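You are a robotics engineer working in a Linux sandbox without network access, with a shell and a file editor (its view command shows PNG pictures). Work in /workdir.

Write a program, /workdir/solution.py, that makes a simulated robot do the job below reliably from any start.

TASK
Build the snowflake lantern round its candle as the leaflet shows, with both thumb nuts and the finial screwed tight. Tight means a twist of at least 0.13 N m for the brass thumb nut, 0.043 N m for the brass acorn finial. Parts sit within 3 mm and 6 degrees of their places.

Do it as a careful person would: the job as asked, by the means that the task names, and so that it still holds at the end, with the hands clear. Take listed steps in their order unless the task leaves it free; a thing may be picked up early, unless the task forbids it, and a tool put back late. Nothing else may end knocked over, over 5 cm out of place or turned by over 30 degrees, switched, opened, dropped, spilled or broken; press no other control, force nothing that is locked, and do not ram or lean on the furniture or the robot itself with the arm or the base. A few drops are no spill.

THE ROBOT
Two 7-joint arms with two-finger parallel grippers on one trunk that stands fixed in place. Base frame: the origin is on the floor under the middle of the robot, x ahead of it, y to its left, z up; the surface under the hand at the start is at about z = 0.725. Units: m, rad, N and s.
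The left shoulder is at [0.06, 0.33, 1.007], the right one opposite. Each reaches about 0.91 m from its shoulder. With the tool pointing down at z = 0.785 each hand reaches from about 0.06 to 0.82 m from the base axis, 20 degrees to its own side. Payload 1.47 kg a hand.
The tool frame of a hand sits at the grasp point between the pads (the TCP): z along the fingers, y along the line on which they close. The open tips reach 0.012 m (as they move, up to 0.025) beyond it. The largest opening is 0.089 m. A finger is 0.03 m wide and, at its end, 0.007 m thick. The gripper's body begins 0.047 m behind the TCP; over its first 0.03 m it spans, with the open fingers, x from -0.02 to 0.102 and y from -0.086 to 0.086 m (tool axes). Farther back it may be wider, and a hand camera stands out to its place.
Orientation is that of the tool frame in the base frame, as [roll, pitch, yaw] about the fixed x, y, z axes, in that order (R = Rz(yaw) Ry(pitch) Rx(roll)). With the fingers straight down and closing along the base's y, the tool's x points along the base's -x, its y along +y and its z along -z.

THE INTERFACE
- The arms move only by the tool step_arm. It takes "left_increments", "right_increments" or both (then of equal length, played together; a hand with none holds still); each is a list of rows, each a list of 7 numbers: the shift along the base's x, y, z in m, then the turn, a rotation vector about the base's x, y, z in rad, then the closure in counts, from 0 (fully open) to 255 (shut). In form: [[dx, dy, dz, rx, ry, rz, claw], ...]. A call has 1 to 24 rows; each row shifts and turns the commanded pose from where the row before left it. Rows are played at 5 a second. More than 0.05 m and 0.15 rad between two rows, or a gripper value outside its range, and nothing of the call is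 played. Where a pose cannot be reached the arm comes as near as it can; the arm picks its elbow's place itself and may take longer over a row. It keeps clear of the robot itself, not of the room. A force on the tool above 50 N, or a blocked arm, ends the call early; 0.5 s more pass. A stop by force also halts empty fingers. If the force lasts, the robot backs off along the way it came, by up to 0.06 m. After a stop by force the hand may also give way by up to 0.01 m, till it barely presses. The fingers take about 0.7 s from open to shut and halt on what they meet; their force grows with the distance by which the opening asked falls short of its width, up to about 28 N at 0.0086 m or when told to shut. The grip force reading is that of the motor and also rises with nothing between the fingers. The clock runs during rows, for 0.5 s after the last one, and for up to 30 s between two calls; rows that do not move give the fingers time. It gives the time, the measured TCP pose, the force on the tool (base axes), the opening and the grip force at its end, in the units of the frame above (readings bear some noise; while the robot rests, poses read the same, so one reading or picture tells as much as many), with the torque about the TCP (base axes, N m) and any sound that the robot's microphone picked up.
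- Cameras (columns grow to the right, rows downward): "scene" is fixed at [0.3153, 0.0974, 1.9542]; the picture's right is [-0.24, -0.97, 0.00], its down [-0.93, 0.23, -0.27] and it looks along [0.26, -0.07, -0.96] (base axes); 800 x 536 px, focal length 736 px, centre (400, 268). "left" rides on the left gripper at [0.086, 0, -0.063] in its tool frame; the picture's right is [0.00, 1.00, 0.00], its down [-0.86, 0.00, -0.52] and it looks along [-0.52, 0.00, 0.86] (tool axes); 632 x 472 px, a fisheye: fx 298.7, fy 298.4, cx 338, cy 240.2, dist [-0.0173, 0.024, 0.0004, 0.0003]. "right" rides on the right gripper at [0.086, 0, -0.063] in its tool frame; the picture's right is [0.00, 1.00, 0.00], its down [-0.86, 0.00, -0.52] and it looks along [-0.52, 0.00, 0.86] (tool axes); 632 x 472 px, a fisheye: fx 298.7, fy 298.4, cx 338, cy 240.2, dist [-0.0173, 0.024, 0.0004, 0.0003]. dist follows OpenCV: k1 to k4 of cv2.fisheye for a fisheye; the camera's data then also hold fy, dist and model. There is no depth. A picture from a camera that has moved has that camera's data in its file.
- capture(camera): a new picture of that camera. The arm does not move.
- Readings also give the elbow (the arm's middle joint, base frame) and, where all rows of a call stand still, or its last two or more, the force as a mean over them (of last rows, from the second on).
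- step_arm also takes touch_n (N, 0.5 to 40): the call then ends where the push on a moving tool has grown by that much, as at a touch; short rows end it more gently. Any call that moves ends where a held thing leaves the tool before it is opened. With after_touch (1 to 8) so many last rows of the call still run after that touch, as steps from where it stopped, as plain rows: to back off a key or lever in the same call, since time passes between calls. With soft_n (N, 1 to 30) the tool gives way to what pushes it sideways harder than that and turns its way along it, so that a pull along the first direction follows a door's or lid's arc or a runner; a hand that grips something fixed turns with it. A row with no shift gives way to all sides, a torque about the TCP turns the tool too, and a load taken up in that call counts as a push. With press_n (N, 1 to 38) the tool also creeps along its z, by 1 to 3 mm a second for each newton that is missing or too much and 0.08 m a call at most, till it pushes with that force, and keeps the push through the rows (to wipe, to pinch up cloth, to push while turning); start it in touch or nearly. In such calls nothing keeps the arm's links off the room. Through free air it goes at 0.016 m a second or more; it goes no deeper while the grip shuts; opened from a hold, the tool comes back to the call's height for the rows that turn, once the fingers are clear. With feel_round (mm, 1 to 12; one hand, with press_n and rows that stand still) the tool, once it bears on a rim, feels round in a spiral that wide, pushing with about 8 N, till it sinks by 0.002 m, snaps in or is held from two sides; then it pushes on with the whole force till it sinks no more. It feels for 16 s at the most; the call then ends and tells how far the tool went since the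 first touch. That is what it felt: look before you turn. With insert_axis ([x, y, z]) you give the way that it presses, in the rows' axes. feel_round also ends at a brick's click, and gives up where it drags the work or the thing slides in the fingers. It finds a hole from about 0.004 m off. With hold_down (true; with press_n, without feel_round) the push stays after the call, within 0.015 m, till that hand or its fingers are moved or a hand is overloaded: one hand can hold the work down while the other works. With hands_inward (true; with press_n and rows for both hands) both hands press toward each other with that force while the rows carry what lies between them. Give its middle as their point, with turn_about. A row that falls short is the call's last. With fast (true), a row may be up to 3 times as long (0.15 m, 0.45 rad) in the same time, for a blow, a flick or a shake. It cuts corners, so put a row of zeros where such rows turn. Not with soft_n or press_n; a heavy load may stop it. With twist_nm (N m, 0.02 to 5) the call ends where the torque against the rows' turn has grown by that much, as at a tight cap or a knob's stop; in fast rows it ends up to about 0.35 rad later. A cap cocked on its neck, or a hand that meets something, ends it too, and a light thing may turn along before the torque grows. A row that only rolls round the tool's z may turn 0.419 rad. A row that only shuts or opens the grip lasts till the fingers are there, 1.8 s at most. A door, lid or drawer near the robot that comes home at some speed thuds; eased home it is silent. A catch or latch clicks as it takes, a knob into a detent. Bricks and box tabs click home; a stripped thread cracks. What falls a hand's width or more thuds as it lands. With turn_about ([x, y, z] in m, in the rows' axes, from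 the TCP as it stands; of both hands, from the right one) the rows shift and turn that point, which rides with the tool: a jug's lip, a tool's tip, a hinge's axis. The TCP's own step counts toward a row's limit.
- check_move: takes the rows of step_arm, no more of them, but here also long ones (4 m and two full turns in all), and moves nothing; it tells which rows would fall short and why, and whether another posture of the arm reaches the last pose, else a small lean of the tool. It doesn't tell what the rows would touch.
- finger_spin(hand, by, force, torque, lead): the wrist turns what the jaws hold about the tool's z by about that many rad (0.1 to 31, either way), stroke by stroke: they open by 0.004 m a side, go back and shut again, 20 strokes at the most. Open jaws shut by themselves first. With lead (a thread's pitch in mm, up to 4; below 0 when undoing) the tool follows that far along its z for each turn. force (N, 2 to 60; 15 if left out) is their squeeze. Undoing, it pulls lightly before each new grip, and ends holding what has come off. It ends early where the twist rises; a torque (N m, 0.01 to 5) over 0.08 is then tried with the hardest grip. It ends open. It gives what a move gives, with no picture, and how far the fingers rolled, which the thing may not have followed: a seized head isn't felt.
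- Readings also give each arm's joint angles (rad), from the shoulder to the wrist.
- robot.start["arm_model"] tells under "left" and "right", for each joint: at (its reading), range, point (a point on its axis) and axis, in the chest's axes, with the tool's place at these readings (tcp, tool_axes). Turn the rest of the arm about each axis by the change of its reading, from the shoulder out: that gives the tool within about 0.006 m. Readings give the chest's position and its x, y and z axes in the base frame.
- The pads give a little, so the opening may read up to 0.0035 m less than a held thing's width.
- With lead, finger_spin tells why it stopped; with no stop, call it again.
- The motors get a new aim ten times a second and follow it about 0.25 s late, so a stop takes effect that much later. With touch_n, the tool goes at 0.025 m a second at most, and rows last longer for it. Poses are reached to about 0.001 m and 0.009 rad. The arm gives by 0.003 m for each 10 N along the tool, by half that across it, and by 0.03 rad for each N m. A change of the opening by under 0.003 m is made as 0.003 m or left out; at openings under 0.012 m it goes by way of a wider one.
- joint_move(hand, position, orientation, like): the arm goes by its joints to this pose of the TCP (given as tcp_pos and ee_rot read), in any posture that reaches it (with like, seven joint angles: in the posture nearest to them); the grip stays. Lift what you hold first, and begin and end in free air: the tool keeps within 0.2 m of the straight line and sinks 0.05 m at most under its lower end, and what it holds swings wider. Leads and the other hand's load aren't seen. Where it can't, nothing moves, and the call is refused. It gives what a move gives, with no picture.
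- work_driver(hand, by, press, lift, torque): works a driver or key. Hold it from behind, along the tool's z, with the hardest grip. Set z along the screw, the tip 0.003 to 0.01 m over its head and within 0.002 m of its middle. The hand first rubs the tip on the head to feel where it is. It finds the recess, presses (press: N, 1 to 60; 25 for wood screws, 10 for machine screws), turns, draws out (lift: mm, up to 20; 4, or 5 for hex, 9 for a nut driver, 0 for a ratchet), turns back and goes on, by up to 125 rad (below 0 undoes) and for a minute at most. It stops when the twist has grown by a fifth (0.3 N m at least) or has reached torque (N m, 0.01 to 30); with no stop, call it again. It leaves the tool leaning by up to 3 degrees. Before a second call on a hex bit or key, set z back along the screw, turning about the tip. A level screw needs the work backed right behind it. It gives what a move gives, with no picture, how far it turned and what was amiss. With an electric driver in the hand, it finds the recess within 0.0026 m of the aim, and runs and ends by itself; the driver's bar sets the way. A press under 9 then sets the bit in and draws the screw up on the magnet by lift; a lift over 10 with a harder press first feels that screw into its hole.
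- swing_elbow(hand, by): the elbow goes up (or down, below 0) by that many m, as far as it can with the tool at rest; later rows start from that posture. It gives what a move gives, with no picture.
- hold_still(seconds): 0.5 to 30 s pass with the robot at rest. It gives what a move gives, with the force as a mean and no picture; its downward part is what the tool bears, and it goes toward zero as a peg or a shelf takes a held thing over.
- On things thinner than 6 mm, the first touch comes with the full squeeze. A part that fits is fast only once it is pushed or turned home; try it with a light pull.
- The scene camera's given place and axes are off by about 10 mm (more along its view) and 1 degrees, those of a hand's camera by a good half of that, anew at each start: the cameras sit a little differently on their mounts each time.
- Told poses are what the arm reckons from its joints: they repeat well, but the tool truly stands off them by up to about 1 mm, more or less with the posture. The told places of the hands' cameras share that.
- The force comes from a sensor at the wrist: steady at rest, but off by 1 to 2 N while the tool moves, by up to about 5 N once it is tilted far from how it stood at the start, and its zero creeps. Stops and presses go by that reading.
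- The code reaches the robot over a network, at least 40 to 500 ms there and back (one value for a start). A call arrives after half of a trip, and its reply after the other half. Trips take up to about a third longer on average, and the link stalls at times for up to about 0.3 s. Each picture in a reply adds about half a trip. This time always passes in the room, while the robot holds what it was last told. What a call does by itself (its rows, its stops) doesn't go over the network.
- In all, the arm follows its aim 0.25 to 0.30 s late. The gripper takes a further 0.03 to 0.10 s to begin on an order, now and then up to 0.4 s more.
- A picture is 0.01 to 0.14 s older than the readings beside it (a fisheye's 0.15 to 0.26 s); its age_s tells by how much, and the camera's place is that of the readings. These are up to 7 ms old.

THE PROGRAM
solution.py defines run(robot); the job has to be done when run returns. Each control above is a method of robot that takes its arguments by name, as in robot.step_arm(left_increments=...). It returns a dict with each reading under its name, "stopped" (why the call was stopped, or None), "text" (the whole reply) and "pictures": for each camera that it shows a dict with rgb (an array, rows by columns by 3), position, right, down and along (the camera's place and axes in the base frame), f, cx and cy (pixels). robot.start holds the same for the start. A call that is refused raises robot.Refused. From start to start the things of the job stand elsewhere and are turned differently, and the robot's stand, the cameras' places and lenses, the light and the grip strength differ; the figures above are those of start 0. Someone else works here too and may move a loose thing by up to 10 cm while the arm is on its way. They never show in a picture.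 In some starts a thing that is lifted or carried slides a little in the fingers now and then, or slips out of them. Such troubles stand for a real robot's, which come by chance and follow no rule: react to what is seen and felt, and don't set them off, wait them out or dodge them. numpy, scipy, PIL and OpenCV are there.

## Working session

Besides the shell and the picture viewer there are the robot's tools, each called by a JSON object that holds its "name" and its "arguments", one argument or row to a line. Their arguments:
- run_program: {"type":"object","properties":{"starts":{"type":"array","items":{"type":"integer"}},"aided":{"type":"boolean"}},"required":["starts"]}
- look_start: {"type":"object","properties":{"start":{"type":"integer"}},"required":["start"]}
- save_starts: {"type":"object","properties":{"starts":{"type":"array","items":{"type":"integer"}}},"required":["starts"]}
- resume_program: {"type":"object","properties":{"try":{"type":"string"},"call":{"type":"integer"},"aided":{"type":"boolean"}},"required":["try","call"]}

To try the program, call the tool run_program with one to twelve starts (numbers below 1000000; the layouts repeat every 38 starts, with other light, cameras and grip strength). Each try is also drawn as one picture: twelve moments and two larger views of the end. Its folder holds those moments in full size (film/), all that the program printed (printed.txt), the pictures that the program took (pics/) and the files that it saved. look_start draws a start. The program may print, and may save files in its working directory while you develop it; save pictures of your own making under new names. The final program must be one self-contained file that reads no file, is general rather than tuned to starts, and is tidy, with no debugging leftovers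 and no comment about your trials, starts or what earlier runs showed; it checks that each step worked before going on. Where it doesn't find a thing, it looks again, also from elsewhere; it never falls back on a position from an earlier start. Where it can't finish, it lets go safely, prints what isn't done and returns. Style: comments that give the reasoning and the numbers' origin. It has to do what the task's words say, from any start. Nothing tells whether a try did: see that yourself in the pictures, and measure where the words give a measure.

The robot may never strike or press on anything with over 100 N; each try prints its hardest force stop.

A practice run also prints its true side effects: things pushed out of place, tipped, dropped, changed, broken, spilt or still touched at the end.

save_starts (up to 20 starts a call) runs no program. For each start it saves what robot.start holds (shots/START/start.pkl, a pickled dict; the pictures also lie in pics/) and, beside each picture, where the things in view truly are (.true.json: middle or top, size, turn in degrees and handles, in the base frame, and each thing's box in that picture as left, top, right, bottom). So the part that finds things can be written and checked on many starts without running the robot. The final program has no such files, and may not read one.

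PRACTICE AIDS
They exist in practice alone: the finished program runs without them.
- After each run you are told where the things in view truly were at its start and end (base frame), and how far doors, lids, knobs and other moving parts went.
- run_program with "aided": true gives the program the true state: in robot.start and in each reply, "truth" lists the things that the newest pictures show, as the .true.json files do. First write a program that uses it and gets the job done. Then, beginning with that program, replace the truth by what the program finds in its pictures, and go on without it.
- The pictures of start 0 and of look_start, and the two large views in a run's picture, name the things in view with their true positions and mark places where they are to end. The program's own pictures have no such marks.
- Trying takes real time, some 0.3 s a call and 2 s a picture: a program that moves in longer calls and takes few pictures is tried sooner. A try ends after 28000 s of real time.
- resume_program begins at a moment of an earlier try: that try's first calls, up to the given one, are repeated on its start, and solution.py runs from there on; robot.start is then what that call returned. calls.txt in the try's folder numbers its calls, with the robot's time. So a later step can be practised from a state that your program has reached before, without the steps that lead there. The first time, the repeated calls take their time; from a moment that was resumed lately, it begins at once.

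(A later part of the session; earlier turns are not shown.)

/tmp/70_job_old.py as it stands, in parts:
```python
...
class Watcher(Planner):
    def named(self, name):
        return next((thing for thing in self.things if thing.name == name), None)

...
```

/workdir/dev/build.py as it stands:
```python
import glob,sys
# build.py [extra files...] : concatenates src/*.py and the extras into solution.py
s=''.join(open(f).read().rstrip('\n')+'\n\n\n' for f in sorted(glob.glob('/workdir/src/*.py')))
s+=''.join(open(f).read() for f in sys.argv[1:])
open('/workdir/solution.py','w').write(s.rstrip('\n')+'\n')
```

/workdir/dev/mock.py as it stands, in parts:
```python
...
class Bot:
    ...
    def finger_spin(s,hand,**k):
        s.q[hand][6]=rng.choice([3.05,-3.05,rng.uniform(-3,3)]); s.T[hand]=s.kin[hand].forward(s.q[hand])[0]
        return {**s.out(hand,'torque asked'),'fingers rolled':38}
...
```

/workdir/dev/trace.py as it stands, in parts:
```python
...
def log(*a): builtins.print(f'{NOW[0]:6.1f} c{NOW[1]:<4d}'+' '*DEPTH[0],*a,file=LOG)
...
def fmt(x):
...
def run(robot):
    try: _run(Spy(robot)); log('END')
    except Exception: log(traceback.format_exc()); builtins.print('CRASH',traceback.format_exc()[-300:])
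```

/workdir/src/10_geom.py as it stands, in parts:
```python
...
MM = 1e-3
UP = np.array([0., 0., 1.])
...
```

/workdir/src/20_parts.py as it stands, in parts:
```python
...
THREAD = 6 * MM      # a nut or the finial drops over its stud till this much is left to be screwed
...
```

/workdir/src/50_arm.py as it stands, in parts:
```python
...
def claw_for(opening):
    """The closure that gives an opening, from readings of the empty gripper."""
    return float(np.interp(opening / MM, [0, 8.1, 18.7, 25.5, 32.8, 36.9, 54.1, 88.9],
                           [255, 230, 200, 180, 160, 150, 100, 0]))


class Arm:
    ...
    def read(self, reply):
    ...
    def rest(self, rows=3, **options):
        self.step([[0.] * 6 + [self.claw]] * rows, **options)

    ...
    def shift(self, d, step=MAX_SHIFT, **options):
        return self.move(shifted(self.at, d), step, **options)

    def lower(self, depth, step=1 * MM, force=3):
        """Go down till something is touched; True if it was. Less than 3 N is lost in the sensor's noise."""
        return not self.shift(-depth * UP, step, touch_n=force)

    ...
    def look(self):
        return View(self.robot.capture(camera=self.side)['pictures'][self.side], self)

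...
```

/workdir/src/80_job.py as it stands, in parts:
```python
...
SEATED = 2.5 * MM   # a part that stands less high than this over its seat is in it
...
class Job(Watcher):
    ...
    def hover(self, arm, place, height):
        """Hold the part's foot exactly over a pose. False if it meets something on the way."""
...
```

```bash
cd /workdir; cat src/50_arm.py src/60_plan.py; cat dev/trace.py dev/resume.py dev/sum.py dev/lg.sh dev/res.txt
```

```text
# ---------------------------------------------------------------- one arm

class Setback(Exception):
    """Something did not go as planned; the step may be tried again."""


class Failure(Exception):
    """Something went wrong that another try won't mend."""


def claw_for(opening):
    """The closure that gives an opening, from readings of the empty gripper."""
    return float(np.interp(opening / MM, [0, 8.1, 18.7, 25.5, 32.8, 36.9, 54.1, 88.9],
                           [255, 230, 200, 180, 160, 150, 100, 0]))


class Arm:
    def __init__(self, robot, side):
        self.robot, self.side = robot, side
        self.kin = Kinematics(robot.start['arm_model'][side], np.array(robot.start['chest position']))
        self.mount, self.balance = MOUNT, np.ones(3)
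        self.held, self.grasp = None, None   # the thing in the fingers and its pose in the tool's frame
        self.read(robot.start)
        self.claw = claw_for(self.opening)

    def read(self, reply):
        position, angles, self.joints, self.force, self.torque = (
            np.array(reply[f'{self.side}_{key}'])
            for key in ('tcp_pos', 'ee_rot', 'joint angles', 'ft_force', 'wrist_torque'))
        self.at = pose(position, Rotation.from_euler('xyz', angles).as_matrix())
        self.opening, self.stopped = reply[f'{self.side}_opening'], reply['stopped']
        if self.held:
            self.held.put(self.at @ self.grasp)

    def rows(self, poses):
        return [[*map(float, b[:3, 3] - a[:3, 3]), *map(float, rotvec(b[:3, :3] @ a[:3, :3].T)), self.claw]
                for a, b in zip([self.at] + poses, poses)]

    def step(self, rows, **options):
        self.read(self.robot.step_arm(**{self.side + '_increments': rows}, **options))
        # The pads give by up to 3.5 mm; a pane is thinner than that, but reads its own width.
        if self.held and self.opening < max(self.held.kind.width - 8 * MM, 1.5 * MM):
            thing, self.held = self.held, None
            thing.lost = thing.fell = True
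            raise Setback(f'the {thing.name} slipped out of the fingers')

    def rest(self, rows=3, **options):
        self.step([[0.] * 6 + [self.claw]] * rows, **options)

    def play(self, poses, **options):
        """Go through the poses. True if the arm got there, False if a stop that was asked for ended it."""
        rows, ends = self.rows(poses + poses[-1:]), poses + poses[-1:]   # the last row lets the arm settle
        for first in range(0, len(rows), 24):
            self.step(rows[first:first + 24], **options)
            if self.stopped:
                if options:
                    return False
                raise Setback(f'the {self.side} arm was stopped: {self.stopped}')
            miss = inv(self.at) @ ends[min(first + 24, len(rows)) - 1]
            if np.linalg.norm(miss[:3, 3]) > 8 * MM or np.linalg.norm(rotvec(miss)) > .06:
                raise Setback(f'the {self.side} arm fell short of its path')
        return True

    def move(self, T, step=MAX_SHIFT, **options):
        path = between(self.at, T, shift=step)
        if self.kin.follow(self.unwound(), path[::-4][::-1]) is None:
            raise Setback(f'a move is out of the reach of the {self.side} arm')
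        return self.play(path, **options)

    def shift(self, d, step=MAX_SHIFT, **options):
        return self.move(shifted(self.at, d), step, **options)

    def lower(self, depth, step=1 * MM, force=3):
        """Go down till something is touched; True if it was. Less than 3 N is lost in the sensor's noise."""
        return not self.shift(-depth * UP, step, touch_n=force)

    def settle(self, T, point=(0, 0, 0)):
        """Go to T and take out what the arm misses it by, judged at a point of the tool's frame."""
        self.move(T, 10 * MM)
        for _ in range(4):
            error = apply(T, point) - apply(self.at, point)
            if np.linalg.norm(error[:2]) < .35 * MM:
                return
            self.shift(error * [1, 1, 0])

    def unwound(self):
        """The joints, or where the shoulder's first and third have wound themselves up against each other (as they
        do when the upper arm passes the vertical) those of the plain posture."""
        q = self.kin.posture(self.at) if abs(self.joints[2]) > 1.2 else None
        if q is None:
            return self.joints
        return np.r_[q[:6], np.clip(self.joints[6] + wrap(q[6] - self.joints[6]), -2.95, 2.95)]

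    def jump(self, T, joints):
        self.read(self.robot.joint_move(hand=self.side, position=T[:3, 3].tolist(), like=joints.tolist(),
                                        orientation=Rotation.from_matrix(T[:3, :3]).as_euler('xyz').tolist()))

    def raise_elbow(self):
        """From move to move the elbow wanders to one side; the plans count on it standing up."""
        posture = self.kin.posture(self.at)
        if posture is not None:
            sunk = self.kin.forward(posture)[1][3] - self.kin.forward(self.joints)[1][3]
            if np.linalg.norm(sunk) > 0.05:
                self.read(self.robot.swing_elbow(hand=self.side, by=max(0.02, 2 * float(sunk[2]))))

    def open(self, opening):
        claw, self.held = claw_for(min(opening, 0.089)), None
        if abs(claw - self.claw) > 1:
            self.claw = claw
            self.rest(2)

    def close(self):
        self.claw = 255.
        self.rest(1)
        self.rest(2)

    @property
    def load(self):
        """Points all over the held thing, in the tool's frame."""
        return apply(self.grasp, self.held.kind.skin) if self.held else np.zeros((0, 3))

    def hold(self, thing, T):
        self.held, self.grasp = thing, inv(self.at) @ T
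        thing.put(T)

    def spin(self, **options):
        """Screw on what lies between the fingers. Gives how far they rolled, and whether the twist was reached."""
        reply = self.robot.finger_spin(hand=self.side, **options)
        self.read(reply)
        self.claw = claw_for(self.opening)
        if abs(self.joints[6]) > 2.6:   # the open fingers turn back from the last joint's end
            self.play(between(self.at, self.at @ upright(0, 0, 0, -.6 * np.sign(self.joints[6] * self.kin.roll))))
        return reply['fingers rolled'], 'torque asked' in str(reply['stopped'])

    def look(self):
        return View(self.robot.capture(camera=self.side)['pictures'][self.side], self)

    def reaches(self, poses):
        """The robot's own verdict on a path, which knows how the arms and the trunk keep apart."""
        every = int(np.ceil(len(poses) / 24))
        verdict = self.robot.check_move(**{self.side + '_increments': self.rows(poses[::-every][::-1])})
        return not any('fall short' in key for key in verdict)
# ---------------------------------------------------------------- keeping clear

class Room:
    """The things on the table, and how to get about between them."""

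    def __init__(self, robot):
        self.arms = Arm(robot, 'left'), Arm(robot, 'right')
        self.things = []

    def others(self, *but):
        return [thing for thing in self.things if thing not in but and not (thing.base or thing).lost]

    def gap(self, points, but=(), most=0.06):
        """From each point to the nearest thing."""
        gap = np.full(len(points), most)
        for thing in self.others(*but):
            near = np.linalg.norm(points - thing.middle, axis=1) < np.hypot(thing.kind.radius, thing.kind.height / 2) + most
            if near.any():
                gap[near] = np.minimum(gap[near], thing.distance(points[near]))
        return gap

    def clearance(self, arm, poses, joints, opening, but=(), load=np.zeros((0, 3))):
        """At each pose, how far the hand, its load (points in the tool's frame) and the arm are from any thing.
        It is 0 where they are too near the table."""
        hand = hand_skin(round(opening, 3))
        points = np.array([apply(T, np.r_[hand, load]) for T in poses])
        limbs = np.array([arm.kin.limbs(q) for q in joints])
        gap = np.minimum(self.gap(points.reshape(-1, 3), but).reshape(len(poses), -1).min(1),
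                         self.gap(limbs.reshape(-1, 3), most=2 * LIMB).reshape(len(poses), -1).min(1) - LIMB)
        low = points[:, :len(hand), 2] < TABLE + np.where(hand[:, 2] > 0, 0, 10) * MM
        gap[low.any(1) | (limbs[..., 2].min(1) < TABLE + LIMB + 0.01)] = 0
        return gap

    def room_for(self, arm, poses, joints):
        """The clearance of the hand as it is now."""
        return self.clearance(arm, poses, joints, arm.opening, [arm.held], arm.load)

    def effort(self, arm, T, rise, opening, but, reserve=0.):
        """How awkward it is to work at T and to come and go by the way rise: little room, a stretched arm, a
        joint near its end or a forearm turned over. Infinite where it can't be done."""
        poses, joints = [shifted(T, t * rise) for t in (1, 0, .5)], []
        for P in poses:
            joints.append(arm.kin.posture(P))
            q = joints[-1]
            if q is None or arm.kin.slack(q) < .2 or arm.kin.stretch(q) > STRETCH - reserve or abs(q[4]) > 2.2:
                return np.inf
        gap = self.clearance(arm, poses, joints, opening, but).min()
        if gap < 4 * MM:
            return np.inf
        return (max(0, 1 - gap / 0.025) + max(0, max(map(arm.kin.stretch, joints)) - 0.62) / 0.04
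                + max(0, 1 - min(map(arm.kin.slack, joints))) / 3 + max(0, abs(joints[1][4]) - 1.2))

    def raised(self, arm, T, height):
        """T at a height, drawn toward the shoulder as far as the arm's length asks."""
        T = shifted(T, max(0, height - T[2, 3]) * UP)
        inward = unit((arm.kin.shoulder - T[:3, 3]) * [1, 1, 0])
        for _ in range(30):
            q = arm.kin.posture(T)
            if q is not None and arm.kin.stretch(q) <= STRETCH:
                break
            T = shifted(T, 0.01 * inward)
        return T

    def routes(self, arm, goal):
        """Paths to a pose, with their joints: straight where it is near, else over the top of everything."""
        hangs = (arm.at[2, 3] - apply(arm.at, arm.load)[:, 2]).max(initial=0.03)
        tops = [apply(t.T, t.kind.skin)[:, 2].max() for t in self.others(arm.held) if t.kind is not LEAFLET]
        safe = max([TABLE + STUD_TOP] + tops) + 0.035 + hangs
        near = np.linalg.norm((goal[:3, 3] - arm.at[:3, 3])[:2]) < 0.12 or min(goal[2, 3], arm.at[2, 3]) > safe
        turn = np.sign(wrap(yaw_and_lean(goal)[0] - yaw_and_lean(arm.at)[0])) or 1
        # High up the arm seldom has the length or the room for a leaned hand, so it leans on the way down.
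        plumb = [tool(T[:3, 3], yaw_and_lean(T)[0]) for T in (arm.at, goal)]
        a, b = (self.raised(arm, T, safe) for T in plumb)
        stops = [[]] * int(near) + [[a, b], [self.raised(arm, T, safe + 0.06) for T in plumb]]
        # Where the leaflet is in the way of a turning hand, the turn is made nearer to the robot.
        inward = 0.12 * unit((arm.kin.shoulder - (arm.at[:3, 3] + goal[:3, 3]) / 2) * [1, 1, 0])
        stops.append([a, shifted(a, inward), shifted(b, inward), b])
        if max(tilt_of(arm.at), tilt_of(goal)) > .1:   # between tall things it has to keep its lean
            up, down = (self.raised(arm, T, safe) for T in (arm.at, goal))
            leave, come = (T @ pose(-0.06 * UP) for T in (arm.at, goal))
            stops += [[leave, a, b, come], [up, down], [up, a, b, down], [up, b], [a, down]]
        for via in stops:
            via = [arm.at, *via, goal]
            for laps in (0, -turn, turn):   # the last joint may have to go the long way round
                legs = [(start, end, laps * (k == len(via) // 2 - 1)) for k, (start, end) in enumerate(zip(via, via[1:]))]
                path = [T for leg in legs if leg[2] or abs(leg[0] - leg[1]).max() > 1e-4 for T in between(*leg)] or [goal]
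                joints = arm.kin.follow(arm.unwound(), path)
                if joints is not None and arm.kin.slack(joints[-1]) > .1:
                    yield path, joints
                    break

    def jump(self, arm, joints):
        """Go by the joints, if there is room for the hand to swing out as it does then. True if it went."""
        trail = np.linspace(arm.joints, joints, 20)
        poses = [arm.kin.forward(q)[0] for q in trail]
        gaps = self.room_for(arm, poses, trail)
        if (gaps >= np.minimum(0.035, gaps[0] + 3 * MM * np.arange(20))).all() and gaps[0] > 0.01:
            with suppress(arm.robot.Refused):
                arm.jump(poses[-1] if np.linalg.norm(poses[-1] - arm.at) > .02 else arm.at, joints)
                return True
        return False

    def travel(self, arm, goal, again=True):
        """Go to a pose in free air."""
        if arm.unwound() is not arm.joints:   # only a move by joints unwinds the shoulder
            self.jump(arm, arm.unwound())
        arm.raise_elbow()
        routes = []
        for path, joints in self.routes(arm, goal):
            # Only near its ends need a path come close to anything.
            ends = np.min([[np.linalg.norm(T[:3, 3] - E[:3, 3]) for T in path] for E in (arm.at, goal)], 0)
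            share = (self.room_for(arm, path, joints) / np.minimum(0.03, 0.004 + ends / 4)).min()
            plain = abs(joints[-1][4]) < 2.3 and abs(joints[-1][2]) < 1.2
            if share >= 1 and plain and arm.reaches(path):
                return arm.play(path)
            routes.append((min(share, 1), plain, path))
        for share, plain, path in sorted(routes, key=lambda route: -route[0]):
            if share > .3 and not (share == 1 and plain) and arm.reaches(path):
                return arm.play(path)
        # The arm may have got into a posture that no straight way leads out of.
        for T in (arm.at, goal) * again:
            q = arm.kin.posture(self.raised(arm, tool(T[:3, 3], yaw_and_lean(T)[0]), TABLE + 0.3))
            if q is not None and arm.kin.slack(q) > .1 and self.jump(arm, q):
                return self.travel(arm, goal, again=False)
        raise Setback(f'no free way for the {arm.side} arm')

    def back_away(self, arm):
        """Draw the hand straight back, or its load straight up, till it is clear of everything."""
        for _ in range(9):
            if arm.at[2, 3] > TABLE + 0.08 and self.room_for(arm, [arm.at], [arm.joints])[0] > 0.012:
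                return
            with suppress(Setback):   # at the arm's full length there may be no further way back
                arm.shift(0.02 * (UP if arm.held else -arm.at[:3, 2]), 10 * MM)

    def facing(self, arm, p, turn):
        """Fingers down at p, the camera looking outward and then turned right by so much. The last joint has its
        ends just where that turn is nil."""
        out = np.asarray(p) - arm.kin.shoulder
        return tool(p, np.arctan2(out[1], out[0]) - turn)

    def park(self, arm):
        """To the arm's own side, out of the other one's way."""
        home = self.facing(arm, (0.36, 0.55 * np.sign(arm.kin.shoulder[1]), 1.06), np.pi / 2)
        if np.linalg.norm(arm.at[:3, 3] - home[:3, 3]) > 0.01:
            self.travel(arm, home)

    def use(self, arm):
        """One arm works at a time."""
        self.park(self.arms[arm is self.arms[0]])


# ======== DEV TRACE
import pickle, traceback, time, builtins
LOG=open('log.txt','w',buffering=1); NOW=[0.,0]; DEPTH=[0]; TRUTH=[None]; NLOOK=[0]
def log(*a): builtins.print(f'{NOW[0]:6.1f} c{NOW[1]:<4d}'+' '*DEPTH[0],*a,file=LOG)
def print(*a): log('PRINT',*a)
def fmt(x):
    if isinstance(x,Thing): return x.name
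    if isinstance(x,Arm): return x.side
    if isinstance(x,np.ndarray):
        if x.shape==(4,4): return '<%.4f %.4f %.4f y%.1f t%.1f>'%(*x[:3,3],np.degrees(yaw_of(x)),np.degrees(tilt_of(x)))
        return str(np.round(x,4)) if x.size<8 else 'arr'
    if isinstance(x,(float,np.floating)): return '%.4f'%x
    if isinstance(x,(tuple,list)): return '('+','.join(map(fmt,x))+')' if len(x)<7 else f'[{len(x)}]'
    if isinstance(x,(View,Kind)): return '_'
    return str(x)[:60]
def traced(cls,name,after=None,before=True):
    f=getattr(cls,name)
    def g(self,*a,**k):
        if before: log(name,*map(fmt,a),*[f'{x}={fmt(v)}' for x,v in k.items()])
        DEPTH[0]+=1; t=time.process_time()
        try: r=f(self,*a,**k)
        finally: DEPTH[0]-=1
        t=time.process_time()-t
        if after: log('=',name,fmt(r),after(self,*a,**k),'cpu %.0f'%t if t>3 else '')
        return r
    setattr(cls,name,g)
def true_of(thing):
    if not TRUTH[0]: return ''
    key={'other nut':'nut','frame':'lantern','holder':'holder'}.get(thing.name,thing.name)
    best=None
    for t in TRUTH[0]:
        p=t.get('centre')
        if p is None: continue
        d=np.linalg.norm((np.array(p)-thing.middle)[:2])
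        if thing.name.split()[-1] in t['name'] and (best is None or d<best[0]): best=(d,t,p)
    if best is None: return 'notruth'
    d,t,p=best
    return ' ttilt %s '%t.get('tilt')+'err '+str(np.round((thing.middle-p)*1e3,1).tolist())+' yaw %.1f'%(np.degrees(wrap(yaw_of(thing.T)-np.radians(t.get('yaw',0)),np.pi/2)))
def _look(self):
    r=self.robot.capture(camera=self.side); pic=r['pictures'][self.side]; TRUTH[0]=r.get('truth')
    s=dict(tag=str(NOW[1]),h=self.side,pic={k:(cv2.imencode('.png',v)[1] if k=='rgb' else v) for k,v in pic.items()},at=self.at.copy(),op=self.opening,joints=self.joints.copy(),truth=r.get('truth'),mount=self.mount.copy(),balance=self.balance.copy(),
           things=[(t.name,t.T.copy(),t.base and t.base.name,t.lost,t is self.held) for t in JOB[0].things])
    with open('shots.pkl','ab') as f: pickle.dump(s,f)
    log('look',NLOOK[0],self.side,fmt(self.at)); NLOOK[0]+=1
    return View(pic,self)
Arm.look=_look
JOB=[None]
class Spy:
    def __init__(s,r): s.r=r; s.start=r.start; s.Refused=r.Refused
    def __getattr__(s,n):
        f=getattr(s.r,n)
        def g(**k):
            NOW[1]+=1
            r=f(**k)
            if 'time_s' in r: NOW[0]=r['time_s']
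            if n=='finger_spin': log('SPIN',k,{x:v for x,v in r.items() if not x.startswith(('left','right','chest','text','pic','truth'))},r[k['hand']+'_tcp_pos'],r[k['hand']+'_wrist_torque'])
            elif n=='check_move':
                if any('fall short' in x for x in r): log('CHECK',r['text'][:300].replace('\n',' | '))
            elif n=='step_arm' and (r['stopped'] or 'feel_round' in k or 'sound' in str(r.keys())):
                h='left' if 'left_increments' in k else 'right'
                log('STOP',str(r['stopped'])[8:70],r[h+'_tcp_pos'],r[h+'_ft_force'],r[h+'_wrist_torque'],{x:v for x,v in r.items() if not x.startswith(('left','right','chest','text','pic','truth','stopped','time'))})
            elif n=='joint_move': log('JUMP',k['like'],'->',r[k['hand']+'_joint angles'],r['stopped'],r[k['hand']+'_tcp_pos'],k['position'])
            elif n not in('step_arm','capture'): log(n,k)
            return r
        return g
for n in 'survey inspect learn_cameras drag_frame build_in put_down let_go set_in set_on_stud screw park recover put_back give_up'.split():
    if hasattr(Job,n): traced(Job,n)
traced(Job,'take',lambda s,arm,t,g:'op %.4f'%arm.opening)
traced(Job,'feel_top',lambda *a:'')
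traced(Job,'bring',lambda s,arm:'')
traced(Job,'hover',lambda s,arm,*a:fmt(arm.at),False)
traced(Job,'see',lambda s,arm,t,*a:t.name+' '+fmt(t.T)+true_of(t),False)
traced(Job,'enter',lambda s,t,*a:t.name+' '+fmt(t.T)+true_of(t),False)
traced(Job,'see_in_hand',lambda s,arm,v:'grasp '+str(np.round(arm.grasp[:3,3]*1e3,1).tolist())+' tilt %.1f '%np.degrees(tilt_of(arm.held.T))+true_of(arm.held),False)
traced(Arm,'lower',lambda a,*x,**k:fmt(x)+fmt(a.at)+str(a.force)+(' foot %.4f'%a.held.T[2,3] if a.held else ''),False)
_run=run
_init=Job.__init__
def init(self,robot): JOB[0]=self; _init(self,robot)
Job.__init__=init
def run(robot):
    try: _run(Spy(robot)); log('END')
    except Exception: log(traceback.format_exc()); builtins.print('CRASH',traceback.format_exc()[-300:])

# ======== DEV RESUME: dev/res.txt holds: run, look index, names to mark built, names to mark fallen
def restore(robot):
    cfg=eval(open('/workdir/dev/res.txt').read()); S=[]
    f=open(f"/workdir/runs/{cfg['run']}/shots.pkl",'rb')
    while True:
        try: S.append(pickle.load(f))
        except EOFError: break
    S=[s for s in S if int(s['tag'])<=cfg['call']]
    spy=Spy(robot); spy.start={**pickle.load(open('/workdir/shots/0/start.pkl','rb')),**robot.start}
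    J=Job(spy); named=lambda n:next(t for t in J.things if t.name==n)
    for t,(n,T,b,lost,held) in zip(J.things,S[-1]['things']): t.put(T); t.lost=lost
    for t,(n,T,b,lost,held) in zip(J.things,S[-1]['things']):
        if b: t.put(T,named(b))
    for n in cfg.get('built',[]):
        t=next(t for t,s in zip(J.things,S[-1]['things']) if t.name==n and (s[4] or n!='pane')); t.put(min((J.frame.T@s for s in J.seats(t.kind)),key=lambda P:np.linalg.norm((P-t.T)[:2,3])),J.frame); t.lost=False
    for n in cfg.get('fell',[]): named(n).lost=named(n).fell=True
    if J.built(RIM): J.frame.kind=CAGE
    for a in J.arms:
        s=[s for s in S if s['h']==a.side][-1]; a.mount=s['mount']; a.balance=s['balance']
    J.prepared=True; J.named=named; NOW[1]=cfg['call']
    return J,cfg
class Stop(Exception): pass
def run(robot):
    try:
        J,cfg=restore(robot)
        if cfg.get('until'):
            bi=J.build_in
            def build_in(t):
                if t.name==cfg['until']: raise Stop
                bi(t)
            J.build_in=build_in
        if cfg.get('script'): exec(open('/workdir/dev/'+cfg['script']).read(),globals(),dict(J=J,cfg=cfg))
        else: J.run()
        log('END')
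    except Stop: log('END')
    except Exception: log(traceback.format_exc()); builtins.print('CRASH',traceback.format_exc()[-300:])
import sys,glob,re
for d in sorted(glob.glob(f'/workdir/runs/{sys.argv[1]}_start*'),key=lambda d:int(d.split('start')[1])):
    L=open(d+'/log.txt').read().split('\n'); out=[]; cur=''; hov=0
    for l in L:
        c=l[7:12].strip(); m=re.search(r'build_in (.*)',l)
        if m: cur=m[1]; hov=0
        if '= hover' in l:
            hov+=1
            if hov==2: out.append(f'{c} retry-{cur}')
        if 'PRINT' in l and 'All parts' not in l: out.append(c+' '+l.split('PRINT')[1].replace('Setback: ','').replace('the ','').strip()[:60])
        if '= feel_top' in l: out.append(c+' top '+l.split()[4])
        if 'JUMP' in l: out.append('J')
        if 'CHECK' in l: out.append('K')
        if 'take False' in l: out.append(c+' replan-'+cur)
        if 'Traceback' in l: out.append('CRASH '+' '.join(L[-5:])[-200:])
        if re.search(r'take \w+ frame',l): out.append('drag')
    print(d.split('/')[-1],'OK' if any('All parts' in l for l in L) else 'FAIL',L[-2][:6],'; '.join(out)[:700])
#!/bin/bash
# lg.sh RUNGLOB [tail lines]
for d in /workdir/runs/$1*; do echo "== $d"; grep -v -E 'swing_elbow|  park |^  File|^    +[~^]|r=f\(self' $d/log.txt | cut -c1-230 | tail -n ${2:-40}; done
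dict(run='027_start15',call=379,built=['nut'],until='roof')
```

```bash
cd /workdir; ls runs | tail -15; grep -v -E 'swing_elbow|  park ' runs/028_start15/log.txt | cut -c1-200 | head -90
```

```text
025_start9
026_start3
027_start1
027_start12
027_start13
027_start14
027_start15
027_start16
027_start17
027_start18
027_start19
027_start20
027_start3
027_start8
028_start15
   0.0 c379  recover
   0.0 c379  build_in other nut
   0.0 c379   take right other nut <0.7371 -0.2691 0.7534 y164.6 t0.0>
 774.5 c384     look 0 right <0.7369 -0.2686 0.8280 y164.3 t0.1>
 774.5 c384    = see 0.0009 other nut <0.7457 -0.2710 0.7250 y0.0 t0.0> ttilt 180 err [0.7, 0.0, 0.1] yaw -44.0 
 776.0 c386     look 1 right <0.7375 -0.2688 0.7981 y164.8 t0.0>
 776.0 c386    = see 0.0001 other nut <0.7457 -0.2711 0.7250 y0.0 t0.0> ttilt 180 err [0.7, -0.1, 0.1] yaw -44.0 
 788.5 c395   = take True op 0.0208 
 788.5 c395   put_down right <0.3761 -0.0544 0.7534 y44.6 t0.0>
 795.3 c399    look 2 right <0.3764 -0.0551 0.7983 y45.0 t0.1>
 795.3 c399    = see_in_hand None grasp [-7.7, -0.0, 27.3] tilt 0.2  ttilt 180 err [-0.1, 0.5, 0.1] yaw -43.3 
 800.7 c401     STOP in row 10 (right hand): the force on the tool changed by as mu [0.3769, -0.0544, 0.7523] [1.3, 0.4, -1.0] [-0.07, 0.18, 0.0] {}
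 800.7 c401    = lower True (0.0160)<0.3769 -0.0544 0.7523 y44.6 t0.1>[ 1.3  0.4 -1. ] foot 0.7250 
 803.4 c403   take left other nut <0.3714 -0.0598 0.7534 y-51.4 t0.0>
 816.7 c410     look 3 left <0.3707 -0.0601 0.8286 y-51.4 t0.2>
 816.7 c410    = see 0.0007 other nut <0.3711 -0.0604 0.7250 y0.0 t0.0> ttilt 180 err [0.1, -0.4, 0.1] yaw -14.0 
 818.2 c412     look 4 left <0.3714 -0.0608 0.7982 y-51.5 t0.3>
 818.2 c412    = see 0.0003 other nut <0.3711 -0.0601 0.7250 y0.0 t0.0> ttilt 180 err [0.1, -0.1, 0.1] yaw -14.0 
 830.4 c421   = take True op 0.0208 
 830.4 c421   bring left
 834.0 c424    look 5 left <0.5184 -0.0767 0.9371 y-102.0 t0.2>
 834.0 c424    = see_in_hand None grasp [0.5, 0.0, 28.1] tilt 0.3  ttilt 180 err [0.2, -0.2, 0.1] yaw -14.6 
 834.0 c424    = see 0.0019 frame <0.5615 -0.1461 0.7250 y77.4 t0.0> ttilt 0 err [0.5, -1.1, -6.0] yaw -0.6 
 834.0 c424   = bring <0.0560 0.0560 0.1580 y0.0 t0.0>  
 834.0 c424   set_on_stud left <0.0560 0.0560 0.1580 y0.0 t0.0>
 841.0 c430    = hover True <0.5192 -0.0783 0.9264 y-102.5 t0.1> 
 845.0 c431    = lower False (0.0150)<0.5188 -0.0786 0.9118 y-102.5 t0.2>[ 0.3 -0.6 -0.7] foot 0.8837 
 846.9 c433    look 6 left <0.5192 -0.0786 0.9357 y-102.5 t0.1>
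 846.9 c433    = see_in_hand None grasp [0.5, 0.0, 28.1] tilt 0.2  ttilt 180 err [0.1, -0.1, 0.7] yaw -18.1 
 846.9 c433    = see 0.0004 frame <0.5618 -0.1461 0.7250 y77.5 t0.0> ttilt 0 err [0.8, -1.1, -6.0] yaw -0.5 
 849.4 c435    = hover True <0.5194 -0.0787 0.9258 y-102.5 t0.4> 
 851.5 c436     STOP in row 7 (left hand): the force on the tool changed by as much [0.519, -0.0789, 0.9224] [-0.2, -0.5, -0.3] [0.11, 0.03, 0.02] {}
 851.5 c436    = lower True (0.0150)<0.5190 -0.0789 0.9224 y-102.5 t0.4>[-0.2 -0.5 -0.3] foot 0.8943 
 854.8 c437    STOP in row 5 (left hand): it sank and bears again, or is held from [0.5184, -0.0782, 0.9114] [0.4, -0.9, 0.0] [0.09, 0.02, 0.02] {'the left tool went since the first touch': [-0.0004, 
 856.6 c439    look 7 left <0.5186 -0.0782 0.9342 y-102.5 t0.4>
 856.6 c439    = see_in_hand None grasp [0.5, 0.0, 28.1] tilt 0.5  ttilt 180 err [0.6, -0.7, 0.2] yaw -18.1 
 856.6 c439    = see 0.0006 frame <0.5612 -0.1460 0.7250 y77.5 t0.0> ttilt 0 err [0.2, -1.0, -6.0] yaw -0.5 
 863.4 c445    = hover True <0.5183 -0.0794 0.9266 y-102.5 t0.3> 
 865.5 c446     STOP in row 8 (left hand): the force on the tool changed by as much [0.5186, -0.0793, 0.9223] [0.3, -0.1, -0.4] [0.11, 0.05, 0.02] {}
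 865.5 c446    = lower True (0.0150)<0.5186 -0.0793 0.9223 y-102.5 t0.3>[ 0.3 -0.1 -0.4] foot 0.8942 
 868.6 c447    STOP in row 5 (left hand): it sank and bears again, or is held from [0.5178, -0.079, 0.9111] [0.7, -0.9, 0.3] [0.1, 0.02, 0.02] {'the left tool went since the first touch': [-0.0007, 0.
 870.5 c449    look 8 left <0.5180 -0.0787 0.9350 y-102.6 t0.3>
 870.5 c449    = see_in_hand None grasp [0.5, 0.0, 28.1] tilt 0.4  ttilt 180 err [0.0, -1.2, -0.0] yaw -18.2 
 870.5 c449    = see 0.0008 frame <0.5618 -0.1464 0.7250 y77.5 t0.0> ttilt 0 err [0.8, -1.4, -6.0] yaw -0.5 
 873.0 c451    = hover True <0.5192 -0.0792 0.9269 y-102.6 t0.3> 
 875.2 c452     STOP in row 8 (left hand): the force on the tool changed by as much [0.519, -0.079, 0.9226] [-0.1, 0.0, -0.2] [0.09, 0.03, 0.01] {}
 875.2 c452    = lower True (0.0150)<0.5190 -0.0790 0.9226 y-102.6 t0.3>[-0.1  0.  -0.2] foot 0.8945 
 878.7 c453    STOP in row 5 (left hand): it sank and bears again, or is held from [0.5189, -0.0786, 0.9112] [0.5, -0.6, -0.1] [0.08, 0.03, 0.02] {'the left tool went since the first touch': [-0.0002,
 880.5 c455    look 9 left <0.5190 -0.0784 0.9353 y-102.5 t0.2>
 880.5 c455    = see_in_hand None grasp [0.5, 0.0, 28.1] tilt 0.0  ttilt 180 err [-0.1, -1.0, 0.3] yaw -18.1 
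 880.5 c455    = see 0.0002 frame <0.5617 -0.1465 0.7250 y77.5 t0.0> ttilt 0 err [0.7, -1.5, -6.0] yaw -0.5 
 880.5 c455  PRINT Setback: the other nut does not find its stud
 880.5 c455  recover
 880.5 c455   put_back left
 880.5 c455    put_down left <0.3705 -0.0006 0.7531 y98.6 t0.2>
 887.5 c458     STOP in row 24 (left hand): the held thing left the tool; the comma [0.3878, -0.0093, 0.9621] [0.5, -0.7, -0.2] [0.11, 0.04, 0.01] {'heard': 'thud'}
 887.5 c458  PRINT Setback: the other nut slipped out of the fingers
 887.5 c458  recover
 888.8 c459  survey
 893.9 c463   look 10 left <0.4998 0.4206 1.0796 y90.1 t0.1>
 898.2 c467   look 11 left <0.5404 0.1005 1.0795 y90.0 t0.1>
 905.2 c471   look 12 left <0.5403 0.0195 1.0801 y-90.2 t0.2>
 918.7 c478   look 13 right <0.4996 -0.4194 1.0796 y-90.1 t0.1>
 923.2 c482   look 14 right <0.5405 -0.0993 1.0795 y-90.0 t0.1>
 930.3 c486   look 15 right <0.5398 -0.0195 1.0791 y89.9 t0.1>
 930.3 c486   = enter True frame <0.5620 -0.1460 0.7250 y77.4 t0.0> ttilt 0 err [1.0, -1.0, -6.0] yaw -0.6 
 930.3 c486   = enter True leaflet <0.8560 -0.2660 0.7250 y-6.0 t0.0>notruth 
 930.3 c486   = enter True holder <0.5990 0.0434 0.7250 y85.5 t0.0> ttilt 0 err [-0.0, -0.6, -0.0] yaw 0.5 
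 930.3 c486   = enter True roof <0.8308 0.1616 0.7250 y-38.5 t0.0> ttilt 0 err [0.8, -0.4, -5.3] yaw -0.5 
 930.3 c486   = enter True finial <0.5852 0.2656 0.7348 y-93.6 t85.3> ttilt 85 err [1.0, -0.5, -0.6] yaw 2.4 
 930.3 c486   = enter True other nut <0.3895 -0.0250 0.7250 y0.0 t0.0> ttilt 180 err [-0.5, -0.0, 0.1] yaw 31.0 
 930.3 c486  build_in other nut
 930.3 c486   take left other nut <0.3895 -0.0250 0.7534 y12.9 t0.0>
 950.2 c493     look 16 left <0.3889 -0.0257 0.8284 y13.2 t0.1>
 950.2 c493    = see 0.0009 other nut <0.3897 -0.0259 0.7250 y0.0 t0.0> ttilt 180 err [-0.3, -0.9, 0.1] yaw 31.0 
 951.7 c495     look 17 left <0.3903 -0.0257 0.7988 y12.7 t0.0>
 951.7 c495    = see 0.0005 other nut <0.3894 -0.0254 0.7250 y0.0 t0.0> ttilt 180 err [-0.6, -0.4, 0.1] yaw 31.0 
 963.9 c504   = take True op 0.0204 
 963.9 c504   bring left
 969.3 c507    look 18 left <0.5203 -0.0786 0.9383 y-102.5 t0.1>
 969.3 c507    = see_in_hand None grasp [-0.4, 0.0, 29.5] tilt 0.2  ttilt 180 err [0.4, -0.3, -0.1] yaw 30.8 
 969.3 c507    = see 0.0016 frame <0.5612 -0.1464 0.7250 y77.0 t0.0> ttilt 0 err [0.2, -1.4, -6.0] yaw -1.0 
 969.3 c507   = bring <0.0560 0.0560 0.1580 y0.0 t0.0>  
 969.3 c507   set_on_stud left <0.0560 0.0560 0.1580 y0.0 t0.0>
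 972.0 c509    = hover True <0.5193 -0.0798 0.9279 y-103.1 t0.5> 
 974.2 c510     STOP in row 8 (left hand): the force on the tool changed by as much [0.5188, -0.0802, 0.9239] [-0.1, -0.7, -0.3] [0.15, 0.02, 0.0] {}
 974.2 c510    = lower True (0.0150)<0.5188 -0.0802 0.9239 y-103.1 t0.5>[-0.1 -0.7 -0.3] foot 0.8944 
 977.7 c511    STOP in row 5 (left hand): it sank and bears again, or is held from [0.5184, -0.0796, 0.9125] [0.1, -1.0, 0.0] [0.09, 0.01, 0.0] {'the left tool went since the first touch': [-0.0003, 0
 979.5 c513    look 19 left <0.5186 -0.0794 0.9366 y-103.2 t0.4>
 979.5 c513    = see_in_hand None grasp [-0.4, 0.0, 29.5] tilt 0.3  ttilt 180 err [-0.2, -1.0, 0.2] yaw 31.1 
```

```bash
cd /workdir; cat shots/0/pics/*scene*.true.json 2>/dev/null | head -c 3500; ls shots/0 shots/0/pics; cat dev/off.py
```

```text
{"time_s": 0.0, "things": [{"name": "red lantern frame", "centre": [0.635, 0.005, 0.81], "size": [0.148, 0.148, 0.17], "yaw": -100.0, "tilt": 0, "foot_top_z": [0.725, 0.895], "box": [375, 220, 469, 334]}, {"name": "cream church candle", "centre": [0.729, -0.145, 0.772], "size": [0.05, 0.05, 0.095], "yaw": -40.0, "tilt": 0, "foot_top_z": [0.725, 0.82], "box": [476, 185, 511, 232]}, {"name": "snowflake pane", "centre": [0.609, 0.182, 0.793], "size": [0.103, 0.003, 0.124], "yaw": -76.0, "tilt": 2, "foot_top_z": [0.731, 0.855], "box": [284, 294, 350, 342]}, {"name": "snowflake pane", "centre": [0.655, 0.194, 0.793], "size": [0.103, 0.003, 0.124], "yaw": -76.0, "tilt": 2, "foot_top_z": [0.731, 0.855], "box": [270, 267, 337, 317]}, {"name": "snowflake pane", "centre": [0.698, 0.204, 0.793], "size": [0.103, 0.003, 0.124], "yaw": -76.0, "tilt": 2, "foot_top_z": [0.731, 0.855], "box": [259, 246, 325, 292]}, {"name": "snowflake pane", "centre": [0.744, 0.216, 0.793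], "size": [0.103, 0.003, 0.124], "yaw": -76.0, "tilt": 2, "foot_top_z": [0.731, 0.855], "box": [246, 221, 312, 267]}, {"name": "red top rim", "centre": [0.773, -0.357, 0.731], "size": [0.142, 0.142, 0.012], "yaw": -57.0, "tilt": 0, "foot_top_z": [0.725, 0.737], "box": [541, 116, 655, 221]}, {"name": "green lantern roof", "centre": [0.737, 0.366, 0.761], "size": [0.092, 0.092, 0.072], "yaw": -105.0, "tilt": 0, "foot_top_z": [0.725, 0.797], "box": [172, 256, 231, 309]}, {"name": "brass thumb nut", "centre": [0.649, -0.198, 0.732], "size": [0.021, 0.021, 0.014], "yaw": 110.0, "tilt": 0, "foot_top_z": [0.725, 0.739], "box": [526, 245, 540, 259]}, {"name": "brass thumb nut", "centre": [0.606, -0.325, 0.732], "size": [0.021, 0.021, 0.014], "yaw": -79.0, "tilt": 0, "foot_top_z": [0.725, 0.739], "box": [604, 251, 618, 265]}, {"name": "brass acorn finial", "centre": [0.427, 0.007, 0.737], "size": [0.023, 0.023, 0.038], "yaw": 121.0, "tilt": 85, "foot_top_z": [0.724, 0.75], "box": [440, 398, 461, 421]}]}shots/0:
pics
start.pkl

shots/0/pics:
000_left.json
000_left.png
000_left.true.json
000_right.json
000_right.png
000_right.true.json
000_scene.json
000_scene.png
000_scene.true.json
import glob,pickle,sys,time
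for f in sorted(glob.glob('/workdir/src/*.py')): exec(compile(open(f).read(),f,'exec'))
exec(open('/workdir/dev/vis.py').read().split('\n',1)[1])
KINDS=dict(PARTS); KINDS['pane']=PANE
class NoRobot:
    class Refused(Exception): pass
    def __init__(s,n): s.start=pickle.load(open(f'/workdir/shots/{n%38}/start.pkl','rb'))
    def check_move(s,**k): return {}
def state(run,k,V=None):
    """a Job as it was at look k"""
    V=V or load3(run); s=V[k].s; J=Job(NoRobot(int(run.split('start')[1]))); J.things=[]; J.named=lambda n:next((t for t in J.things if t.name==n),None)
    for n,T,b,lost,held in s['things']:
        t=Thing(n,KINDS[n],T); t.lost=lost; t._b=b; J.things.append(t)
        if held: J._held=t
    for t in J.things:
        if t._b: t.put(t.T,J.named(t._b))
    J.frame=J.named('frame'); J.holder=J.named('holder')
    if J.named('rim') and J.named('rim').base: J.frame.kind=CAGE
    a=J.arms[s['h']=='right']; a.at=s['at']; a.opening=s['op']; a.mount=s['mount']; a.balance=s['balance']; a.joints=s.get('joints',a.kin.posture(a.at))
    if hasattr(J,'_held'): a.hold(J._held,J._held.T)
    V[k].arm=a
    return J,a,V
```

```bash
cd /workdir; sed -n 433,440p runs/028_start15/calls.txt | cut -c1-200; cat > dev/s_flip.py <<'E'
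a=J.arms[0]; t=J.named('other nut')
log('at',fmt(a.at),a.opening)
a.claw=255.
for k in range(2):
    r=a.robot.finger_spin(hand='left',by=12,lead=1.0 if k==0 else 0.1,torque=0.2); a.read(r); log(r['text'][:600])
a.claw=claw_for(a.opening)
a.shift(0.04*UP); a.look(); log([ (x['name'],x['centre'],x['tilt'],x['yaw']) for x in TRUTH[0] if 'nut' in x['name']])
E
echo "dict(run='028_start15',call=437,script='s_flip.py')" > dev/res.txt; python dev/build.py dev/trace.py dev/resume.py
```

```text
433 847.0 s capture
434 848.4 s step_arm
435 849.4 s step_arm
436 851.5 s step_arm
437 854.8 s step_arm
438 856.6 s step_arm
439 856.7 s capture
440 858.1 s step_arm
```

{"name": "resume_program", "arguments": {
  "try": "028_start15",
  "call": 437,
  "aided": true
}}

```text
start 15: the program ran to its end; ended at 877 s after 4 calls; force stops 0; side effects: none; picture: runs/029_start15/film.png
truly, at the start (base frame, m): red lantern frame middle [0.561, -0.144, 0.81], turned -102.0 degrees; cream church candle middle [0.419, -0.29, 0.772], turned -32.0 degrees; snowflake pane middle [0.529, 0.049, 0.793], turned -95.0 degrees; snowflake pane middle [0.577, 0.046, 0.793], turned -95.0 degrees; snowflake pane middle [0.621, 0.042, 0.793], turned -95.0 degrees; snowflake pane middle [0.669, 0.039, 0.793], turned -95.0 degrees; red top rim middle [0.545, -0.447, 0.731], turned -92.0 degrees; green lantern roof middle [0.83, 0.162, 0.761], turned -128.0 degrees; brass thumb nut middle [0.705, -0.249, 0.732], turned -104.0 degrees; brass thumb nut middle [0.521, -0.292, 0.732], turned -38.0 degrees; brass acorn finial middle [0.583, 0.247, 0.737], turned 84.0 degrees; pane holder middle [0.599, 0.044, 0.739], turned -95.0 degrees
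truly, at the end (base frame, m): red lantern frame middle [0.561, -0.145, 0.81], turned -102.0 degrees; cream church candle middle [0.561, -0.146, 0.785], turned 4.0 degrees; snowflake pane middle [0.549, -0.2, 0.807], turned 168.0 degrees; snowflake pane middle [0.573, -0.091, 0.807], turned 168.0 degrees; snowflake pane middle [0.615, -0.157, 0.807], turned -102.0 degrees; snowflake pane middle [0.507, -0.134, 0.807], turned -102.0 degrees; red top rim middle [0.562, -0.146, 0.877], turned -102.0 degrees; green lantern roof middle [0.83, 0.162, 0.761], turned -128.0 degrees; brass thumb nut middle [0.348, -0.013, 0.736], turned 17.0 degrees; brass thumb nut middle [0.604, -0.212, 0.89], turned 88.0 degrees; pane holder middle [0.599, 0.044, 0.739], turned -95.0 degrees; snowflake lantern leaflet middle [0.856, -0.266, 0.858], turned -96.0 degrees
```

```bash
cd /workdir; cat runs/029_start15/log.txt | cut -c1-900; cat runs/029_start15/calls.txt | tail -5
```

```text
   0.0 c437  at <0.5237 -0.0790 0.9196 y-102.2 t0.5> 0.0
 873.1 c438  SPIN {'hand': 'left', 'by': 12, 'lead': 1.0, 'torque': 0.2} {'stopped': 'the jaws are shut, and hold nothing', 'time_s': 873.1, 'fingers rolled': 0.0, 'strokes': 0} [0.5229, -0.0794, 0.9197] [0.11, 0.01, 0.02]
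 873.1 c438  time_s: 873.1
left_tcp_pos: [0.5229, -0.0794, 0.9197]
left_ee_rot: [3.138, 0.009, -1.785]
left_ft_force: [0.3, -0.6, -0.4]
left_mean force: [0.59, -0.28, 0.99]
left_wrist_torque: [0.11, 0.01, 0.02]
left_opening: 0.0
left_grasp_force: 22.3
left_joint angles: [0.332, 0.614, 0.546, 1.412, -0.33, 1.213, -0.871]
left_elbow: [0.2451, 0.2369, 1.221]
right_tcp_pos: [0.3606, -0.5489, 1.1078]
right_ee_rot: [3.135, 0.002, 0.935]
right_ft_force: [1.2, 0.1, -1.0]
right_mean force: [1.22, -0.01, -1.19]
right_wrist_torque: [-0.03, 0.18, 0.01]
right_opening: 0.0348
right_grasp_force: 0.0
right_joint angles: [
 875.3 c439  SPIN {'hand': 'left', 'by': 12, 'lead': 0.1, 'torque': 0.2} {'stopped': 'the jaws are shut, and hold nothing', 'time_s': 875.3, 'fingers rolled': 0.0, 'strokes': 0} [0.523, -0.0794, 0.9197] [0.1, 0.02, 0.01]
 875.3 c439  time_s: 875.3
left_tcp_pos: [0.523, -0.0794, 0.9197]
left_ee_rot: [3.138, 0.007, -1.785]
left_ft_force: [0.4, -0.6, -0.3]
left_mean force: [0.24, -0.65, -0.29]
left_wrist_torque: [0.1, 0.02, 0.01]
left_opening: 0.0
left_grasp_force: 21.5
left_joint angles: [0.332, 0.614, 0.546, 1.412, -0.33, 1.213, -0.871]
left_elbow: [0.2451, 0.2369, 1.221]
right_tcp_pos: [0.3606, -0.5489, 1.1078]
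right_ee_rot: [3.135, 0.002, 0.935]
right_ft_force: [1.5, -0.1, -1.2]
right_mean force: [1.25, 0.01, -1.21]
right_wrist_torque: [-0.02, 0.23, 0.01]
right_opening: 0.0348
right_grasp_force: 0.0
right_joint angles: [-
 876.5 c441  look 0 left <0.5228 -0.0795 0.9596 y-102.3 t0.4>
 876.5 c441  [('brass thumb nut', [0.348, -0.013, 0.736], 90, 17.0), ('brass thumb nut', [0.604, -0.212, 0.89], 0, 88.0)]
 876.5 c441  END
437 871.0 s step_arm
438 873.1 s finger_spin
439 875.3 s finger_spin
440 876.5 s step_arm
441 876.6 s capture
```

```bash
cd /workdir; cat > dev/s_flip.py <<'E'
def sos(arm, seat, J=J):
    def height(): return (arm.held.T - J.frame.T @ seat)[2, 3]
    J.hover(arm, J.frame.T @ seat, 15 * MM); arm.lower(16 * MM)
    if height() > THREAD + SEATED: arm.rest(5, press_n=5, feel_round=3)
    log('height',height())
    arm.held=None
    for k in range(2):
        r=arm.robot.finger_spin(hand=arm.side,by=12,lead=1.0 if k==0 else 0.1,torque=0.2); arm.read(r)
    arm.claw=claw_for(arm.opening)
    arm.shift(0.04*UP); arm.look(); log([ (x['name'],x['centre'],x['tilt'],x['yaw']) for x in TRUTH[0] if 'nut' in x['name']])
    raise Stop
J.set_on_stud=sos
J.run()
E
echo "dict(run='027_start15',call=379,built=['nut'],script='s_flip.py')" > dev/res.txt
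```

```text
(no output)
```

{"name": "resume_program", "arguments": {
  "try": "027_start15",
  "call": 379,
  "aided": true
}}

```text
start 15: the program ran to its end; ended at 938 s after 53 calls; force stops 0; side effects: none; picture: runs/030_start15/film.png
truly, at the start (base frame, m): red lantern frame middle [0.561, -0.144, 0.81], turned -102.0 degrees; cream church candle middle [0.419, -0.29, 0.772], turned -32.0 degrees; snowflake pane middle [0.529, 0.049, 0.793], turned -95.0 degrees; snowflake pane middle [0.577, 0.046, 0.793], turned -95.0 degrees; snowflake pane middle [0.621, 0.042, 0.793], turned -95.0 degrees; snowflake pane middle [0.669, 0.039, 0.793], turned -95.0 degrees; red top rim middle [0.545, -0.447, 0.731], turned -92.0 degrees; green lantern roof middle [0.83, 0.162, 0.761], turned -128.0 degrees; brass thumb nut middle [0.705, -0.249, 0.732], turned -104.0 degrees; brass thumb nut middle [0.521, -0.292, 0.732], turned -38.0 degrees; brass acorn finial middle [0.583, 0.247, 0.737], turned 84.0 degrees; pane holder middle [0.599, 0.044, 0.739], turned -95.0 degrees
truly, at the end (base frame, m): red lantern frame middle [0.561, -0.144, 0.81], turned -102.0 degrees; cream church candle middle [0.56, -0.145, 0.785], turned 4.0 degrees; snowflake pane middle [0.549, -0.2, 0.807], turned 168.0 degrees; snowflake pane middle [0.573, -0.09, 0.807], turned 168.0 degrees; snowflake pane middle [0.615, -0.156, 0.807], turned -102.0 degrees; snowflake pane middle [0.506, -0.133, 0.807], turned -102.0 degrees; red top rim middle [0.562, -0.145, 0.877], turned -102.0 degrees; green lantern roof middle [0.83, 0.162, 0.761], turned -128.0 degrees; brass thumb nut middle [0.518, -0.077, 0.89], turned 125.0 degrees; brass thumb nut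 middle [0.604, -0.211, 0.89], turned 88.0 degrees; brass acorn finial middle [0.583, 0.247, 0.737], turned 84.0 degrees; pane holder middle [0.599, 0.044, 0.739], turned -95.0 degrees; snowflake lantern leaflet middle [0.856, -0.266, 0.858], turned -96.0 degrees
```

```bash
cd /workdir; bash dev/lg.sh 030 14 | cut -c1-400; grep SPIN runs/030*/log.txt
```

```text
== /workdir/runs/030_start15
 835.5 c424    look 5 left <0.5188 -0.0778 0.9376 y-102.0 t0.4>
 835.5 c424    = see_in_hand None grasp [-0.7, -0.0, 29.0] tilt 0.4  ttilt 180 err [0.1, -0.2, -0.3] yaw -12.6 
 835.5 c424    = see 0.0021 frame <0.5614 -0.1463 0.7250 y77.5 t0.0> ttilt 0 err [0.4, -1.3, -6.0] yaw -0.5 
 835.5 c424   = bring <0.0560 0.0560 0.1580 y0.0 t0.0>  
 838.2 c426   = hover True <0.5188 -0.0805 0.9276 y-102.5 t0.0> 
 840.4 c427    STOP in row 8 (left hand): the force on the tool changed by as much [0.5187, -0.08, 0.9226] [0.2, -0.5, -0.8] [0.1, 0.02, 0.01] {}
 840.4 c427   = lower True (0.0160)<0.5187 -0.0800 0.9226 y-103.0 t0.5>[ 0.2 -0.5 -0.8] foot 0.8936 
 847.6 c428   STOP in row 5 (left hand): it sank and bears again, or is held from [0.5154, -0.0781, 0.9124] [4.2, -3.8, -1.3] [0.0, -0.03, 0.0] {'the left tool went since the first touch': [-0.0031, 0.0019, 0.0003]}
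 847.6 c428   height 0.0004007885272983014
 896.0 c429   SPIN {'hand': 'left', 'by': 12, 'lead': 1.0, 'torque': 0.2} {'stopped': None, 'time_s': 896.0, 'fingers rolled': 12.008, 'strokes': 6} [0.5171, -0.0789, 0.9149] [0.11, 0.03, 0.01]
 936.4 c430   SPIN {'hand': 'left', 'by': 12, 'lead': 0.1, 'torque': 0.2} {'stopped': None, 'time_s': 936.4, 'fingers rolled': 12.008, 'strokes': 5} [0.5175, -0.0782, 0.9168] [0.09, -0.01, 0.01]
 937.6 c432   look 6 left <0.5175 -0.0785 0.9564 y141.6 t0.4>
 937.6 c432   [('brass thumb nut', [0.518, -0.077, 0.89], 180, 125.0)]
 937.6 c432  END
 896.0 c429   SPIN {'hand': 'left', 'by': 12, 'lead': 1.0, 'torque': 0.2} {'stopped': None, 'time_s': 896.0, 'fingers rolled': 12.008, 'strokes': 6} [0.5171, -0.0789, 0.9149] [0.11, 0.03, 0.01]
 936.4 c430   SPIN {'hand': 'left', 'by': 12, 'lead': 0.1, 'torque': 0.2} {'stopped': None, 'time_s': 936.4, 'fingers rolled': 12.008, 'strokes': 5} [0.5175, -0.0782, 0.9168] [0.09, -0.01, 0.01]
```

```bash
cd /workdir; for n in rim nut roof candle finial; do echo "== $n"; grep -h -E "= (see|enter) .*$n <.*ttilt" runs/0*/log.txt | sed -E 's/.*ttilt ([0-9a-zA-Z]+).*/\1/' | sort | uniq -c | tr '\n' ' '; echo; done; grep -c 'slipped out' runs/02[0-7]*/log.txt | grep -v ':0'; grep -h 'slipped out' runs/02[0-7]*/log.txt | sed 's/.*Setback: //' | sort | uniq -c
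```

```text
== rim
     90 0       3 8 
== nut
    175 0      16 180       4 90 
== roof
     88 0 
== candle
    102 0 
== finial
     32 0      82 85       3 86 
runs/025_start0/log.txt:3
runs/025_start10/log.txt:2
runs/025_start4/log.txt:1
runs/027_start1/log.txt:1
runs/027_start13/log.txt:2
runs/027_start14/log.txt:1
runs/027_start15/log.txt:1
runs/027_start17/log.txt:2
runs/027_start19/log.txt:1
      1 the candle slipped out of the fingers
      2 the nut slipped out of the fingers
      3 the other nut slipped out of the fingers
      7 the rim slipped out of the fingers
      1 the roof slipped out of the fingers
```

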